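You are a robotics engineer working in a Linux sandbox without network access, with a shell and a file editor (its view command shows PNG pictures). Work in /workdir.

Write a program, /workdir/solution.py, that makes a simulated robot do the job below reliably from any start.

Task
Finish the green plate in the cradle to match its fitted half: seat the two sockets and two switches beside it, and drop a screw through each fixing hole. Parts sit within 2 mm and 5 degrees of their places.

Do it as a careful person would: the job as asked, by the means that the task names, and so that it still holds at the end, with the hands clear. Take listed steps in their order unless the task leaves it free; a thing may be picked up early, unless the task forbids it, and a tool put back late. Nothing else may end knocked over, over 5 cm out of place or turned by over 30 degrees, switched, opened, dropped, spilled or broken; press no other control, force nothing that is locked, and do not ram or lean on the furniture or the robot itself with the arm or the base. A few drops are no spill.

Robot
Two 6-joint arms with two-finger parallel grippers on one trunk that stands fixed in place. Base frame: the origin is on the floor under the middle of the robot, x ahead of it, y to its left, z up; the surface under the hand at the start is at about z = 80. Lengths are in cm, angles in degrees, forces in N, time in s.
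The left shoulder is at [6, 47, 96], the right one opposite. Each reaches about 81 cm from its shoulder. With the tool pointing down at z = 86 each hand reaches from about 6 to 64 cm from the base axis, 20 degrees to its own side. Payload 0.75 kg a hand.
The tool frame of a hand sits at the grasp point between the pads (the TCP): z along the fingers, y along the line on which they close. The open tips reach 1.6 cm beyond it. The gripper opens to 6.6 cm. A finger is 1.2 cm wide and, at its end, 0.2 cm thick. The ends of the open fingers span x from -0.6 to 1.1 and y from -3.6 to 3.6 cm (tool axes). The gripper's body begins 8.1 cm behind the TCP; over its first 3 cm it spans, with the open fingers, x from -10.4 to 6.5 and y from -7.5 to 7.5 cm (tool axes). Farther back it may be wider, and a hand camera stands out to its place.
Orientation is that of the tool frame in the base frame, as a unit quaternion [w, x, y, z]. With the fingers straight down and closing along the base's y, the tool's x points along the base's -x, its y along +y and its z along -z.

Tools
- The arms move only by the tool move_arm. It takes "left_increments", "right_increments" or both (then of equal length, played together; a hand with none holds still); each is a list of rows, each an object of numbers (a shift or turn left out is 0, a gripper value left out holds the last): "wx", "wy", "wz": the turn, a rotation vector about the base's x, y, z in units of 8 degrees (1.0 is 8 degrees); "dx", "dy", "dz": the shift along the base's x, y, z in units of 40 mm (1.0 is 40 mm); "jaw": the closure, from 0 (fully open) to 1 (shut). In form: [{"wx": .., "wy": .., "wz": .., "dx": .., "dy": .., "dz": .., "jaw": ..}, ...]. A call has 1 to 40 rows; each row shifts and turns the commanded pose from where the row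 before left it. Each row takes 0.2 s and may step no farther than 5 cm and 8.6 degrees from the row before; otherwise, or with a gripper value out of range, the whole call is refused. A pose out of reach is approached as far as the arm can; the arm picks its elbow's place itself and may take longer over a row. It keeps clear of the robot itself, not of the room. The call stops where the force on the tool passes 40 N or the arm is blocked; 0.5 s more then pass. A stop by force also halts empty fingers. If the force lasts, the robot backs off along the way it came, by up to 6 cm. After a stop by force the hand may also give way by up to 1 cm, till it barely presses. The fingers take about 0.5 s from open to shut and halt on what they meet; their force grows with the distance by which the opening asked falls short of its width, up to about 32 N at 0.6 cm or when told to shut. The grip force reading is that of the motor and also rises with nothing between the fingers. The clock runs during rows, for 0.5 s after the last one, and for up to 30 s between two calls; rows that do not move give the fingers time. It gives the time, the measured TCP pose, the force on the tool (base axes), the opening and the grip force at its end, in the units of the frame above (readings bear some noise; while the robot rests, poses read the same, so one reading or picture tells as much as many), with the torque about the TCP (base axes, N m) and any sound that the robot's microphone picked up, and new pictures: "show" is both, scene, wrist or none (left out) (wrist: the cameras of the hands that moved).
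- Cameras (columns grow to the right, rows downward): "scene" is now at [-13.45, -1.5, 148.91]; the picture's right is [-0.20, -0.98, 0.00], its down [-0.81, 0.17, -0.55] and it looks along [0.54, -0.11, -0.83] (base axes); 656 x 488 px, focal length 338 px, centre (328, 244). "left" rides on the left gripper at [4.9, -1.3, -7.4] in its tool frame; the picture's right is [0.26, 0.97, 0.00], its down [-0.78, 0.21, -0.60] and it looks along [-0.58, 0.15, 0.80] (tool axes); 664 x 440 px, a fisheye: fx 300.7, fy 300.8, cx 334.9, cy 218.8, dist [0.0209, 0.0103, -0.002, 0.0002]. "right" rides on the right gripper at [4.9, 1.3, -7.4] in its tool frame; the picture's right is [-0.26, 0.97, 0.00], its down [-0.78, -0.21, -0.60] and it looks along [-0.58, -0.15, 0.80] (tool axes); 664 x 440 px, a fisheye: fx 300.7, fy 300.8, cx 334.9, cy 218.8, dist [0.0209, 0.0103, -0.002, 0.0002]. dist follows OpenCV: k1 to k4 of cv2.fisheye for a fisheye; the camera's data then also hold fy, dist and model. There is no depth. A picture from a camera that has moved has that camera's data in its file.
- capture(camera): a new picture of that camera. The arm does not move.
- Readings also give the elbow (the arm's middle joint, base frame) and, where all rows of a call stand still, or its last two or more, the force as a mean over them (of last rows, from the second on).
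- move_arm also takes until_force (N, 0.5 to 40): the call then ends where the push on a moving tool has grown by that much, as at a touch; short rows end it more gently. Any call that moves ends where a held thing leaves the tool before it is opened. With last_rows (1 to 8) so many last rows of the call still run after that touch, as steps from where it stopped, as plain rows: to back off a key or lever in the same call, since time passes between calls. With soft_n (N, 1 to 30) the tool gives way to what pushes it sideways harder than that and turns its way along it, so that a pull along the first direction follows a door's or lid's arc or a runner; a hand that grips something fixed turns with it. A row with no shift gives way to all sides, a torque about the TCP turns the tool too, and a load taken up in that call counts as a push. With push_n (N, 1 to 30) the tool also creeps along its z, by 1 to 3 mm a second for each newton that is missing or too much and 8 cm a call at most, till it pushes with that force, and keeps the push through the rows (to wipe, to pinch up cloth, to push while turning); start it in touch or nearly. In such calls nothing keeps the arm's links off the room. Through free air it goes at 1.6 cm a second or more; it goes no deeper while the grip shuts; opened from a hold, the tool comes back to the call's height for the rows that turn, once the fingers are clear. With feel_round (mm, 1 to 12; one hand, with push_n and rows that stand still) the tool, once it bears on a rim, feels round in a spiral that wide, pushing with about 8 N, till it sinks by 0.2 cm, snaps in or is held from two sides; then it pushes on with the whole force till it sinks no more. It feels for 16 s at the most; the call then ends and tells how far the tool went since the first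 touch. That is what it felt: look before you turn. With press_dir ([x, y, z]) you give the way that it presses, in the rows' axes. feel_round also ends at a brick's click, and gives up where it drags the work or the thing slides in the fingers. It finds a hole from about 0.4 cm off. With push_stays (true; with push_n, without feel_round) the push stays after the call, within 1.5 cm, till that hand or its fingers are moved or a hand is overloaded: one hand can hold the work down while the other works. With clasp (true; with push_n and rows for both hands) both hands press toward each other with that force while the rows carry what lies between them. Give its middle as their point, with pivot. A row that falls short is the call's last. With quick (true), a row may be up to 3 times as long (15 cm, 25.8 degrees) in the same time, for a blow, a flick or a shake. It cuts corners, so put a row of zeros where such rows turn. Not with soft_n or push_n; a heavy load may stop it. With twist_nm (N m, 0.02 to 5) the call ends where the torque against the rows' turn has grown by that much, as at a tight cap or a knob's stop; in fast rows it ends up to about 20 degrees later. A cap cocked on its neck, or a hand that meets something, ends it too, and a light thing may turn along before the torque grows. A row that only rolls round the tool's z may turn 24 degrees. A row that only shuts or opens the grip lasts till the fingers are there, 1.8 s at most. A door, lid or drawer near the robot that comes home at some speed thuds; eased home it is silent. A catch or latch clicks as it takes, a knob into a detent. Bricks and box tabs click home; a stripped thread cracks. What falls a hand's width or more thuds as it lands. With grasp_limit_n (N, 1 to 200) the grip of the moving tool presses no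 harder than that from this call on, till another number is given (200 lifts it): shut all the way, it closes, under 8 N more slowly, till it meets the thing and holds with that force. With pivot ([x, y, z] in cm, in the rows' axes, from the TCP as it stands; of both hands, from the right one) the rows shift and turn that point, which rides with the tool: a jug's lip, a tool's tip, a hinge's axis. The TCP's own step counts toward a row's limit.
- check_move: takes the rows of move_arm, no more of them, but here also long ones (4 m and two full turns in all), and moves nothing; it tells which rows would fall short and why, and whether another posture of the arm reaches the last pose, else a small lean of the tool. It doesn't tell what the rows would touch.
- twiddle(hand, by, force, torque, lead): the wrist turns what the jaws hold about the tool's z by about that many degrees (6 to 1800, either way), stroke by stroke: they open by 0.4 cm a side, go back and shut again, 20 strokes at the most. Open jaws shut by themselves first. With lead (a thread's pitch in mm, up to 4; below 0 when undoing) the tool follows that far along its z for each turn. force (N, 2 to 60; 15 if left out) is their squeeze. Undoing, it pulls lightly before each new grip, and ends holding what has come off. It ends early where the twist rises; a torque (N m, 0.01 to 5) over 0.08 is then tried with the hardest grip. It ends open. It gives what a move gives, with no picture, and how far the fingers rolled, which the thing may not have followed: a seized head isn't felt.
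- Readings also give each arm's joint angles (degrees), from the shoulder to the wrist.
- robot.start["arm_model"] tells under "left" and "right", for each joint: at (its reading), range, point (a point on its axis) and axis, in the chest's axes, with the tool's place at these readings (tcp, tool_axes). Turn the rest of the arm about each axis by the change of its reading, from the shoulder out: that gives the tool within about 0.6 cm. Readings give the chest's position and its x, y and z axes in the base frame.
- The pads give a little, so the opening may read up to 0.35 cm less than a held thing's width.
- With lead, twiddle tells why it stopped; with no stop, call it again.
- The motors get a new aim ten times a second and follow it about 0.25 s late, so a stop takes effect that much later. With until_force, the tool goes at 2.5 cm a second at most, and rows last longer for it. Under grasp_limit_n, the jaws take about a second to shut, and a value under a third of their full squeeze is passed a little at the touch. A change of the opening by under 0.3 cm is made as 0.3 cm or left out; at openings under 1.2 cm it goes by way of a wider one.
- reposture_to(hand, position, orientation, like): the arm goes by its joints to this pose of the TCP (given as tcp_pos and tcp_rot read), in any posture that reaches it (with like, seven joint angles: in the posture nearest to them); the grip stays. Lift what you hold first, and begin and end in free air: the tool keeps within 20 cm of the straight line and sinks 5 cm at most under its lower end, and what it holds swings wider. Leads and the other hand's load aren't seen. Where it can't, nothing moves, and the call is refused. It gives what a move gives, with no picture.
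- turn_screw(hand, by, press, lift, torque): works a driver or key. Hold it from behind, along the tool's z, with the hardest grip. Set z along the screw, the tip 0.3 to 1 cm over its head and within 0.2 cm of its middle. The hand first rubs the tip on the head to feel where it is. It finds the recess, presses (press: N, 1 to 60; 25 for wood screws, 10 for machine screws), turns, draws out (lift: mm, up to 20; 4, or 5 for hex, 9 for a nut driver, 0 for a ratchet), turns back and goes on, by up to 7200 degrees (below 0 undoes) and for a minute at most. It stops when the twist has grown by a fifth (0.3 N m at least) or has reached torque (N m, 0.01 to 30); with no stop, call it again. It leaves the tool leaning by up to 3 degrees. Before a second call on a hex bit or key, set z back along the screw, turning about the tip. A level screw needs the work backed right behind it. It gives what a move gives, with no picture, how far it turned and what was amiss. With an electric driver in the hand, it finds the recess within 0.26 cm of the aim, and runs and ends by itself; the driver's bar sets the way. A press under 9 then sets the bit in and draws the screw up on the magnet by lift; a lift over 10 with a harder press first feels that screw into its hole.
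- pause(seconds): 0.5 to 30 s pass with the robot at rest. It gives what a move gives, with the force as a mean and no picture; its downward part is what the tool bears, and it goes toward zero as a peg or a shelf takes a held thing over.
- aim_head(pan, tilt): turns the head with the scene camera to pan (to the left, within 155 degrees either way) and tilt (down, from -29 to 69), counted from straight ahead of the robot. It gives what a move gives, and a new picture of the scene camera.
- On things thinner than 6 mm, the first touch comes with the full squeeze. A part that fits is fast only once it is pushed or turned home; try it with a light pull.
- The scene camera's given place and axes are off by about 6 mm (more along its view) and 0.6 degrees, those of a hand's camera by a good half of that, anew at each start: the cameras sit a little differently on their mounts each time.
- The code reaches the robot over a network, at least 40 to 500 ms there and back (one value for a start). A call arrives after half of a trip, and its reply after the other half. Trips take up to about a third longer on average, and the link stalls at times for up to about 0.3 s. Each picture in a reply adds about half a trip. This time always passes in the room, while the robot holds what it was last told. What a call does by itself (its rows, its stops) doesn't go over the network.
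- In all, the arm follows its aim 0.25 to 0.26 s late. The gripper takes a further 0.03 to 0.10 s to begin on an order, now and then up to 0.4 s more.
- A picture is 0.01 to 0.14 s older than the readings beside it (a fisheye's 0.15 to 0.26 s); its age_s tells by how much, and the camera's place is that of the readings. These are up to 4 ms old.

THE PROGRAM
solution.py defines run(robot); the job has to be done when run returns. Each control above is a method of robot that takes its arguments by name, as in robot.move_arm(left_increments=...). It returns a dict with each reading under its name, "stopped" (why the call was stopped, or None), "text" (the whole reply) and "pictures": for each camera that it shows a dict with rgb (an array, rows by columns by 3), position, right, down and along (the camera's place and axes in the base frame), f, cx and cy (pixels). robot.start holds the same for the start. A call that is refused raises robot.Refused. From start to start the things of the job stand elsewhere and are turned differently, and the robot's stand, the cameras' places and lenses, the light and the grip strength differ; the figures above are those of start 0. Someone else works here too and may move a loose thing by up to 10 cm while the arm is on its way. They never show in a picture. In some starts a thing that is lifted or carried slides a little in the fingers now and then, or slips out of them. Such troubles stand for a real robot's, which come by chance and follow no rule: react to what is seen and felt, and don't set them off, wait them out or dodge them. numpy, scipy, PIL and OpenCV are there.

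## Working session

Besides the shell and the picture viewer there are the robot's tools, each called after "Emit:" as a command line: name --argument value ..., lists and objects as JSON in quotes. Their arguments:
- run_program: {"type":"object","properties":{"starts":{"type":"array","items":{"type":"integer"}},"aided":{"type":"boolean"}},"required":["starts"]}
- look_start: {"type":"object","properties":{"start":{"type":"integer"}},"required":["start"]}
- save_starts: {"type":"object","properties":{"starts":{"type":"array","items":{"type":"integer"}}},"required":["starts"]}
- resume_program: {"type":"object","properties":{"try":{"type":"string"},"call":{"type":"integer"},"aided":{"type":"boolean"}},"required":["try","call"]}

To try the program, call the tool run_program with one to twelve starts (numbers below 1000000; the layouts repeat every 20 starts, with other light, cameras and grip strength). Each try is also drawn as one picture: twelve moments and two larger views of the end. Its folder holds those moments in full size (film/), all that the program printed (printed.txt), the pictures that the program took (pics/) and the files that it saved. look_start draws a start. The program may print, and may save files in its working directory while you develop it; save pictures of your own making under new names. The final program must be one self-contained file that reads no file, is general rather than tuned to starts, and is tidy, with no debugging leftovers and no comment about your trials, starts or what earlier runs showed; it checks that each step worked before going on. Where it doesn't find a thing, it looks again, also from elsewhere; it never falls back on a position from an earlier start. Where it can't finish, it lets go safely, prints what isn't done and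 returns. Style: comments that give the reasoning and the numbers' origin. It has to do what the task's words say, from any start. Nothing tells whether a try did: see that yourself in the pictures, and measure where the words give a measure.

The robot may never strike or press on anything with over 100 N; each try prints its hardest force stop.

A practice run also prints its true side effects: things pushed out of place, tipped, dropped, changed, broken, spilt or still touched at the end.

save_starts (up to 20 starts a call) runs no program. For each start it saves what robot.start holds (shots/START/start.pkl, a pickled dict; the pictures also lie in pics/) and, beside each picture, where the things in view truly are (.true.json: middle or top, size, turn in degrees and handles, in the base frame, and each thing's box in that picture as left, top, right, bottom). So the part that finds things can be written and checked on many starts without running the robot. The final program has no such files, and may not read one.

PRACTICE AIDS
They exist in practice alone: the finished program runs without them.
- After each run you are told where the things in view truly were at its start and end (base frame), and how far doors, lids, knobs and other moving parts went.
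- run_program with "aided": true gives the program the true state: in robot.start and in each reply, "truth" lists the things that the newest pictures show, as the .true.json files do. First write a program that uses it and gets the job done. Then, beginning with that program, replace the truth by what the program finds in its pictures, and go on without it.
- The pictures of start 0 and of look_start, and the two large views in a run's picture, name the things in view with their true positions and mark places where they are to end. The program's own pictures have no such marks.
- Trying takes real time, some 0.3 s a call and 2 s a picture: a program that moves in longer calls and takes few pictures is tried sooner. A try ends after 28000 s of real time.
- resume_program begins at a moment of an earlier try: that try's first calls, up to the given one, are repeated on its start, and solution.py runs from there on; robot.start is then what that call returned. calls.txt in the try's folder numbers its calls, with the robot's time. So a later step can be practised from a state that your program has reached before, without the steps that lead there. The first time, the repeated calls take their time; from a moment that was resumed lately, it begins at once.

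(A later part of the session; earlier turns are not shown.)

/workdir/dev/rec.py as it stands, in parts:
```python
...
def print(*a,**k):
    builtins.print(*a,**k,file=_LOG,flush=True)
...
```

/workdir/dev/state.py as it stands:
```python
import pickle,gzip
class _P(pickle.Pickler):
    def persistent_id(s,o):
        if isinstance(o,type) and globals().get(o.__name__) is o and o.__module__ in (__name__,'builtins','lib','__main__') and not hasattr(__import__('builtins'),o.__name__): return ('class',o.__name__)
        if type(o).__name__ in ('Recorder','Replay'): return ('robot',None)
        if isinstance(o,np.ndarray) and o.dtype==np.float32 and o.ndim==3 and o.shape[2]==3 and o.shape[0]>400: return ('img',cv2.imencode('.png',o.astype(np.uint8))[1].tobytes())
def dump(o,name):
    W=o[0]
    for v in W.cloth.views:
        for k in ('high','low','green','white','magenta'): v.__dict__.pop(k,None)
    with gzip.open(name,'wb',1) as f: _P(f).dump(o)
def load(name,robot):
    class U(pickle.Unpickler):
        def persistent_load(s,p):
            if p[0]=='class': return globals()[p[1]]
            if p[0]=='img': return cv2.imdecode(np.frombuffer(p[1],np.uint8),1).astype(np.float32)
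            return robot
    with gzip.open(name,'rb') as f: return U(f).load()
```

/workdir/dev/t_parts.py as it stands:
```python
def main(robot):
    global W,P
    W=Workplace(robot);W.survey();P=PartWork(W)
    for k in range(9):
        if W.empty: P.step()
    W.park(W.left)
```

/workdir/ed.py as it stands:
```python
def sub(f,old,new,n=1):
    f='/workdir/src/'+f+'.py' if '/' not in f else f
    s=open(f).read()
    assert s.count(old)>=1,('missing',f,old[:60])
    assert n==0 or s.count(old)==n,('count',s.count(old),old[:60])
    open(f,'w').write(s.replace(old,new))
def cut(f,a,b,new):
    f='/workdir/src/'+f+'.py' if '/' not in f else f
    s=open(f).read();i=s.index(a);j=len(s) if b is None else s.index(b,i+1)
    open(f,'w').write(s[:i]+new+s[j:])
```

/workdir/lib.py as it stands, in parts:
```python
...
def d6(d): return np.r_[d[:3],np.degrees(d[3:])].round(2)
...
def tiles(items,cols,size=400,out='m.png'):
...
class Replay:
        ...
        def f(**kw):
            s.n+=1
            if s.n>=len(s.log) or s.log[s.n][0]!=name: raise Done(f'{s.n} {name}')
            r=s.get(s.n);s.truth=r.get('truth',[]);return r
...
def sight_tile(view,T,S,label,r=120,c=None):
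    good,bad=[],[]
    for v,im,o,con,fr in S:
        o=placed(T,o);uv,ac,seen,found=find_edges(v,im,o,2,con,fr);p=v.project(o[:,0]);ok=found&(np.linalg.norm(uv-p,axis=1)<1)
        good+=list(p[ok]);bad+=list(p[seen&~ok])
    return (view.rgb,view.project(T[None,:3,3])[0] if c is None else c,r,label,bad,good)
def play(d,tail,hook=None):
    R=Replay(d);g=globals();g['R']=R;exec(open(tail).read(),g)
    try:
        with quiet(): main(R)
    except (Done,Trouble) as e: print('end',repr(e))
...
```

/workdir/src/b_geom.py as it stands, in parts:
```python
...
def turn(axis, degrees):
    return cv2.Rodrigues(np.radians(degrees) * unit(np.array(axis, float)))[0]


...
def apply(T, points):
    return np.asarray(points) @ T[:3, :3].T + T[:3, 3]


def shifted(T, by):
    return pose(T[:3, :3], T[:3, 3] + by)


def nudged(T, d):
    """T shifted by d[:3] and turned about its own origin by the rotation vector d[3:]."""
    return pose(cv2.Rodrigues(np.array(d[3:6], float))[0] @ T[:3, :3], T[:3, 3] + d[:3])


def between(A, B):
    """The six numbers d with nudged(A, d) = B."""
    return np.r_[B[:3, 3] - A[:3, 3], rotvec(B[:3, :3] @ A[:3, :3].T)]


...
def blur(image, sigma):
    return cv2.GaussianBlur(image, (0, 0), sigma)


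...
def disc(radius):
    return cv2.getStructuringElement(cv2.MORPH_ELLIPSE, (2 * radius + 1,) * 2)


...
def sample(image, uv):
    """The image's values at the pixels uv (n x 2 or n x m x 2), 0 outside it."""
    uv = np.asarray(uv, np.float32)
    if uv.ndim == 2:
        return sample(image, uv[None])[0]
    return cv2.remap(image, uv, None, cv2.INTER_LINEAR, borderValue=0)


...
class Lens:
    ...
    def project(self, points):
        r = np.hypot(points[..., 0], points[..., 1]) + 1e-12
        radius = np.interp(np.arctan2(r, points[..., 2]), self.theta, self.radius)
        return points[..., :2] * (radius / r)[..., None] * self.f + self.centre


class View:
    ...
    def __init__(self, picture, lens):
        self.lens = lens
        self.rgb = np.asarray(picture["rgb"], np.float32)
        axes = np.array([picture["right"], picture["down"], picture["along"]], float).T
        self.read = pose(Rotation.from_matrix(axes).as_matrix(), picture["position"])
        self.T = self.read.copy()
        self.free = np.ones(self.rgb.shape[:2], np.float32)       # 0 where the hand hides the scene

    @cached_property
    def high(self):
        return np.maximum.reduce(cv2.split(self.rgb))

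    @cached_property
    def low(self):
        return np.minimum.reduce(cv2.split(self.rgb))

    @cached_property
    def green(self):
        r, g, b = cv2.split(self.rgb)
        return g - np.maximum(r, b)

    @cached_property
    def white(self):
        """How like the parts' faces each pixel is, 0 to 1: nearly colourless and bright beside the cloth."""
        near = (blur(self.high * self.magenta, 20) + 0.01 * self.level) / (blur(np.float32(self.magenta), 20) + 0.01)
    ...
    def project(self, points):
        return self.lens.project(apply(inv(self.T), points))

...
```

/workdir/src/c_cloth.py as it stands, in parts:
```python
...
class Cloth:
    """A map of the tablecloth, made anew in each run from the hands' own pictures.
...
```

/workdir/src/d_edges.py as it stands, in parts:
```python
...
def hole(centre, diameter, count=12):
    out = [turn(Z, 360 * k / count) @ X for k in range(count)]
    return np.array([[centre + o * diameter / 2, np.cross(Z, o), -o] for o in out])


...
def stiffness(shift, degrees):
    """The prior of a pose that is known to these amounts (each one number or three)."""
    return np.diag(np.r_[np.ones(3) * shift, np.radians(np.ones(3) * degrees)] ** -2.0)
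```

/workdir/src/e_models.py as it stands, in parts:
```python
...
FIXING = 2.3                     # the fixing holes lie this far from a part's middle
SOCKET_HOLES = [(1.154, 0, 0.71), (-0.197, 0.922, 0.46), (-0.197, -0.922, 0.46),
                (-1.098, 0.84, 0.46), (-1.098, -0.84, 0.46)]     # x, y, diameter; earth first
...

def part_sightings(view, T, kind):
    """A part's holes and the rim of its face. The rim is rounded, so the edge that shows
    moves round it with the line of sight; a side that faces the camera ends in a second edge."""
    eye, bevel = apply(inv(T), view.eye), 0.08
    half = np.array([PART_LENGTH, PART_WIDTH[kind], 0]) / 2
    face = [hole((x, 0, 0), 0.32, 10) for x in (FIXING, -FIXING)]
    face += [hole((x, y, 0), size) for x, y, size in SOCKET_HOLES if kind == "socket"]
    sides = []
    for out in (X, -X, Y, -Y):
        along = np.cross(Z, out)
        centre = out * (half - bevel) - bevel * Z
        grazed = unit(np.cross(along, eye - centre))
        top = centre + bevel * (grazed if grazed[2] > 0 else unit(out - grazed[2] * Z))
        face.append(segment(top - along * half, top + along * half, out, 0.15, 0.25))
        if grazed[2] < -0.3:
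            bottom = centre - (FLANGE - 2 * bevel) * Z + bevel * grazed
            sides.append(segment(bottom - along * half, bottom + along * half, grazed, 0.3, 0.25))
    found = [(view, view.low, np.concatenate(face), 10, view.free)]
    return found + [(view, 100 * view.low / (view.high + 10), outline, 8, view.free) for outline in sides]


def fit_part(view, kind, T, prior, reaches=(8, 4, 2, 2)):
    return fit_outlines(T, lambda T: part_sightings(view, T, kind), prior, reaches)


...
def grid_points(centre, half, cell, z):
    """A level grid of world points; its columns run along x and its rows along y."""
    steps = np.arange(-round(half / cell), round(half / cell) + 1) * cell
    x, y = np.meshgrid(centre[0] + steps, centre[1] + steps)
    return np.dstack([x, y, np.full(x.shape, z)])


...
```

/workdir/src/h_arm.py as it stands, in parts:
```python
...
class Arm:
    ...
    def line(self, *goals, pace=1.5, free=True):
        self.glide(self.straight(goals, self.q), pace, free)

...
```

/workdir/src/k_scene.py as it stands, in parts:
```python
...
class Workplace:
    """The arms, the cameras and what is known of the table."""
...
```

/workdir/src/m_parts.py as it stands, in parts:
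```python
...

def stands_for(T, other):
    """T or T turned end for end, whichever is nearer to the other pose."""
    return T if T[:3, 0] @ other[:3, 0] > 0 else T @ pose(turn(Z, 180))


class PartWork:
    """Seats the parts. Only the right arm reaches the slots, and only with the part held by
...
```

```bash
cd /workdir && cat > t.py <<'E'
exec(open('lib.py').read())
exec(open('dev/state.py').read())
D=[];D2=[]
o=PartWork.check_hold;ol=Workplace.look;om=PartWork.measure
def look(s,arm):
    global LV
    v=ol(s,arm);LV=copy.copy(v);return v
def slim(v):
    v=copy.copy(v);v.pattern=v.is_cloth=None
    for k in ('high','low','green','white','magenta'): v.__dict__.pop(k,None)
    return v
def ch(s,arm,part):
    h=part.held
    try: return o(s,arm,part)
    finally: v=slim(LV);v.T=arm.mount;D.append((v,part.kind,h,R.n))
def me(s,view,part):
    r=om(s,view,part);D2.append((slim(view),part.kind,part.T,R.n));return r
PartWork.check_hold=ch;Workplace.look=look;PartWork.measure=me
s=sys.argv[1]
play('013_start'+s,'dev/t_parts.py')
W.cloth=Cloth();W.cloth.sum=W.cloth.weight=None
dump((W,D,D2),f'st/hold{s}.pkl');print(len(D),len(D2))
E
(python3 t.py 21 & python3 t.py 22; wait)
python3 - <<'E'
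from ed import *
sub('e_models','''def part_sightings(view, T, kind):''','''def part_holes(kind):
    return [(FIXING, 0, 0.32), (-FIXING, 0, 0.32)] + SOCKET_HOLES * (kind == "socket")


def darkness(view, points):
    """How much darker than its surroundings the picture is at each point: near 1 in a hole."""
    return sample(view.pits, view.project(points))


def part_sightings(view, T, kind):''')
sub('e_models','''    face = [hole((x, 0, 0), 0.32, 10) for x in (FIXING, -FIXING)]
    face += [hole((x, y, 0), size) for x, y, size in SOCKET_HOLES if kind == "socket"]
''','''    face = [hole((x, y, 0), size) for x, y, size in part_holes(kind)]
''')
sub('b_geom','''    @cached_property
    def steel(self):''','''    @cached_property
    def pits(self):
        """Dark spots up to 25 pixels across: the share of the light that they lack."""
        low = blur(self.low, 1.0)
        around = cv2.morphologyEx(low, cv2.MORPH_CLOSE, disc(12))
        return (around - low) / (around + 20)

    @cached_property
    def steel(self):''')
sub('m_parts','''def stands_for(''','''def fit_held(view, kind, held):
    """A part's pose between the fingers, with view.T in the hand frame, and how well it fits.

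    Flat pads let it only slide and pivot about the closing line. The fixing holes lie on a
    parallel to that line, so they tell the slide; the outline then tells the pivoting.
    """
    spots = grid_points((0, 0), 2.0, 0.03, 0)[..., [0, 2, 1]]
    holes = apply(held, [FIXING * X, -FIXING * X])
    ring = [turn(view.eye - held[:3, 3], 45 * k) @ Y * 0.33 for k in range(8)]
    scores = np.minimum(*(darkness(view, spots + at) - np.max([darkness(view, spots + at + r) for r in ring], 0) / 2 for at in holes))
    scores = blur(scores, 2) - 0.05 * np.linalg.norm(spots, axis=-1)
    held = shifted(held, spots.reshape(-1, 3)[np.argmax(scores)])
    pinned = stiffness((0.01, 0.05, 0.01), (0.3, 3, 0.3))
    fits = [fit_part(view, kind, nudged(held, [0, 0, 0, 0, pitch, 0]), pinned, (3, 2)) for pitch in np.radians(range(-48, 49, 6))]
    held, share, _ = fit_part(view, kind, max(fits, key=lambda fit: fit[2])[0], stiffness(0.05, 0.5), (2, 2))
    print("   holes", scores.max().round(2), [f[2] for f in fits])  #DEV
    return held, share if scores.max() > 0.25 else 0


def stands_for(''')
E
cat > t.py <<'E'
exec(open('lib.py').read())
exec(open('dev/state.py').read())
it=[]
for s in (21,22):
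    W,D,D2=load(f'st/hold{s}.pkl',None)
    for v,k,h,n in (D[:4] if s==21 else D):
        t0=time.time();T,sh=fit_held(v,k,h);print(s,n,k,d6(between(h,T)),round(sh,2),round(time.time()-t0,2))
        it.append(sight_tile(v,T,part_sightings(v,T,k),f'{s} {n}'))
tiles(it,5,380)
E
python3 t.py
```

```text
end Trouble('the switch does not go into its slot')
9 4
end Trouble('the switch has slipped')
13 8
   holes 0.44 [11, 15, 17, 20, 18, 31, 36, 128, 125, 138, 66, 17, 15, 10, 5, 8, 19]
21 45 socket [ 0.09 -0.07 -0.18  0.27  1.6  -0.27] 0.78 0.17
   holes 0.4 [16, 17, 16, 25, 68, 63, 37, 135, 113, 112, 29, 18, 15, 8, 3, 8, 19]
21 47 socket [ 0.07 -0.01 -0.03 -0.15 -2.66  0.14] 0.68 0.17
   holes 0.29 [44, 19, 33, 43, 42, 47, 53, 74, 69, 56, 56, 54, 52, 36, 37, 34, 29]
21 75 switch [ 0.03  0.07 -0.1   0.04 -4.46 -0.23] 0.85 0.1
   holes 0.34 [32, 33, 32, 32, 32, 66, 70, 70, 67, 69, 66, 70, 49, 49, 46, 44, 44]
21 78 switch [ 0.06 -0.02 -0.05 -0.08 -8.25  0.18] 0.72 0.1
   holes 0.5 [56, 19, 52, 51, 54, 54, 57, 174, 173, 139, 70, 18, 12, 9, 12, 7, 5]
22 46 socket [ 0.    0.09 -0.03  0.05 -0.3   0.11] 0.89 0.16
   holes 0.6 [58, 45, 68, 72, 72, 75, 73, 147, 185, 128, 118, 33, 14, 12, 13, 15, 7]
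22 48 socket [ 0.09  0.    0.41 -0.13 -0.26 -0.14] 0.87 0.16
   holes 0.56 [25, 32, 43, 47, 86, 80, 135, 179, 176, 176, 144, 85, 85, 39, 12, 9, 9]
22 69 socket [ 0.03 -0.03  0.06 -0.19  0.39 -0.11] 0.98 0.16
   holes 0.46 [26, 24, 34, 34, 33, 72, 71, 174, 174, 170, 78, 84, 62, 25, 22, 24, 25]
22 71 socket [-0.    0.    0.   -0.24  0.55 -0.05] 0.95 0.15
   holes 0.54 [46, 46, 47, 54, 50, 49, 50, 99, 91, 77, 37, 28, 27, 9, 24, 22, 5]
22 99 switch [ 0.06  0.04 -0.07  0.16 -1.73 -0.14] 0.9 0.1
   holes 0.61 [48, 48, 47, 53, 53, 54, 53, 91, 91, 55, 44, 42, 18, 8, 24, 23, 22]
22 101 switch [-0.03  0.    0.06 -0.   -1.44 -0.  ] 0.97 0.1
   holes 0.62 [48, 48, 52, 57, 57, 57, 55, 97, 94, 83, 48, 21, 20, 8, 28, 23, 6]
22 118 switch [-0.02  0.02 -0.01 -0.04 -2.91  0.12] 0.94 0.1
   holes 0.45 [22, 55, 54, 54, 57, 59, 59, 61, 74, 71, 16, 31, 31, 10, 26, 27, 8]
22 120 switch [-0.03 -0.01  0.08  0.17 -0.35 -0.03] 0.65 0.1
   holes 0.35 [16, 12, 11, 9, 10, 12, 10, 10, 12, 14, 13, 17, 18, 33, 33, 15, 13]
22 126 switch [-0.12  0.01 -0.14 -0.16 31.95  0.22] 0.28 0.11
   holes 0.31 [31, 31, 37, 33, 18, 17, 16, 16, 53, 58, 56, 24, 29, 9, 10, 24, 23]
22 137 switch [ 0.09 -0.08 -0.6   0.01  8.75  0.07] 0.48 0.1
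   holes 0.29 [31, 35, 36, 34, 13, 11, 15, 15, 51, 51, 51, 28, 27, 11, 11, 26, 26]
22 146 switch [ 0.07 -0.1  -0.58  0.01  9.2   0.11] 0.49 0.1
   holes 0.26 [27, 30, 31, 29, 12, 13, 12, 12, 46, 52, 54, 29, 29, 11, 13, 26, 27]
22 151 switch [ 0.08 -0.1  -0.6   0.05 10.27  0.05] 0.49 0.1
   holes 0.24 [19, 20, 16, 13, 15, 20, 21, 19, 22, 19, 25, 19, 31, 29, 11, 25, 23]
22 156 switch [-0.01 -0.1  -0.58  0.03 23.5  -0.08] 0 0.1
```

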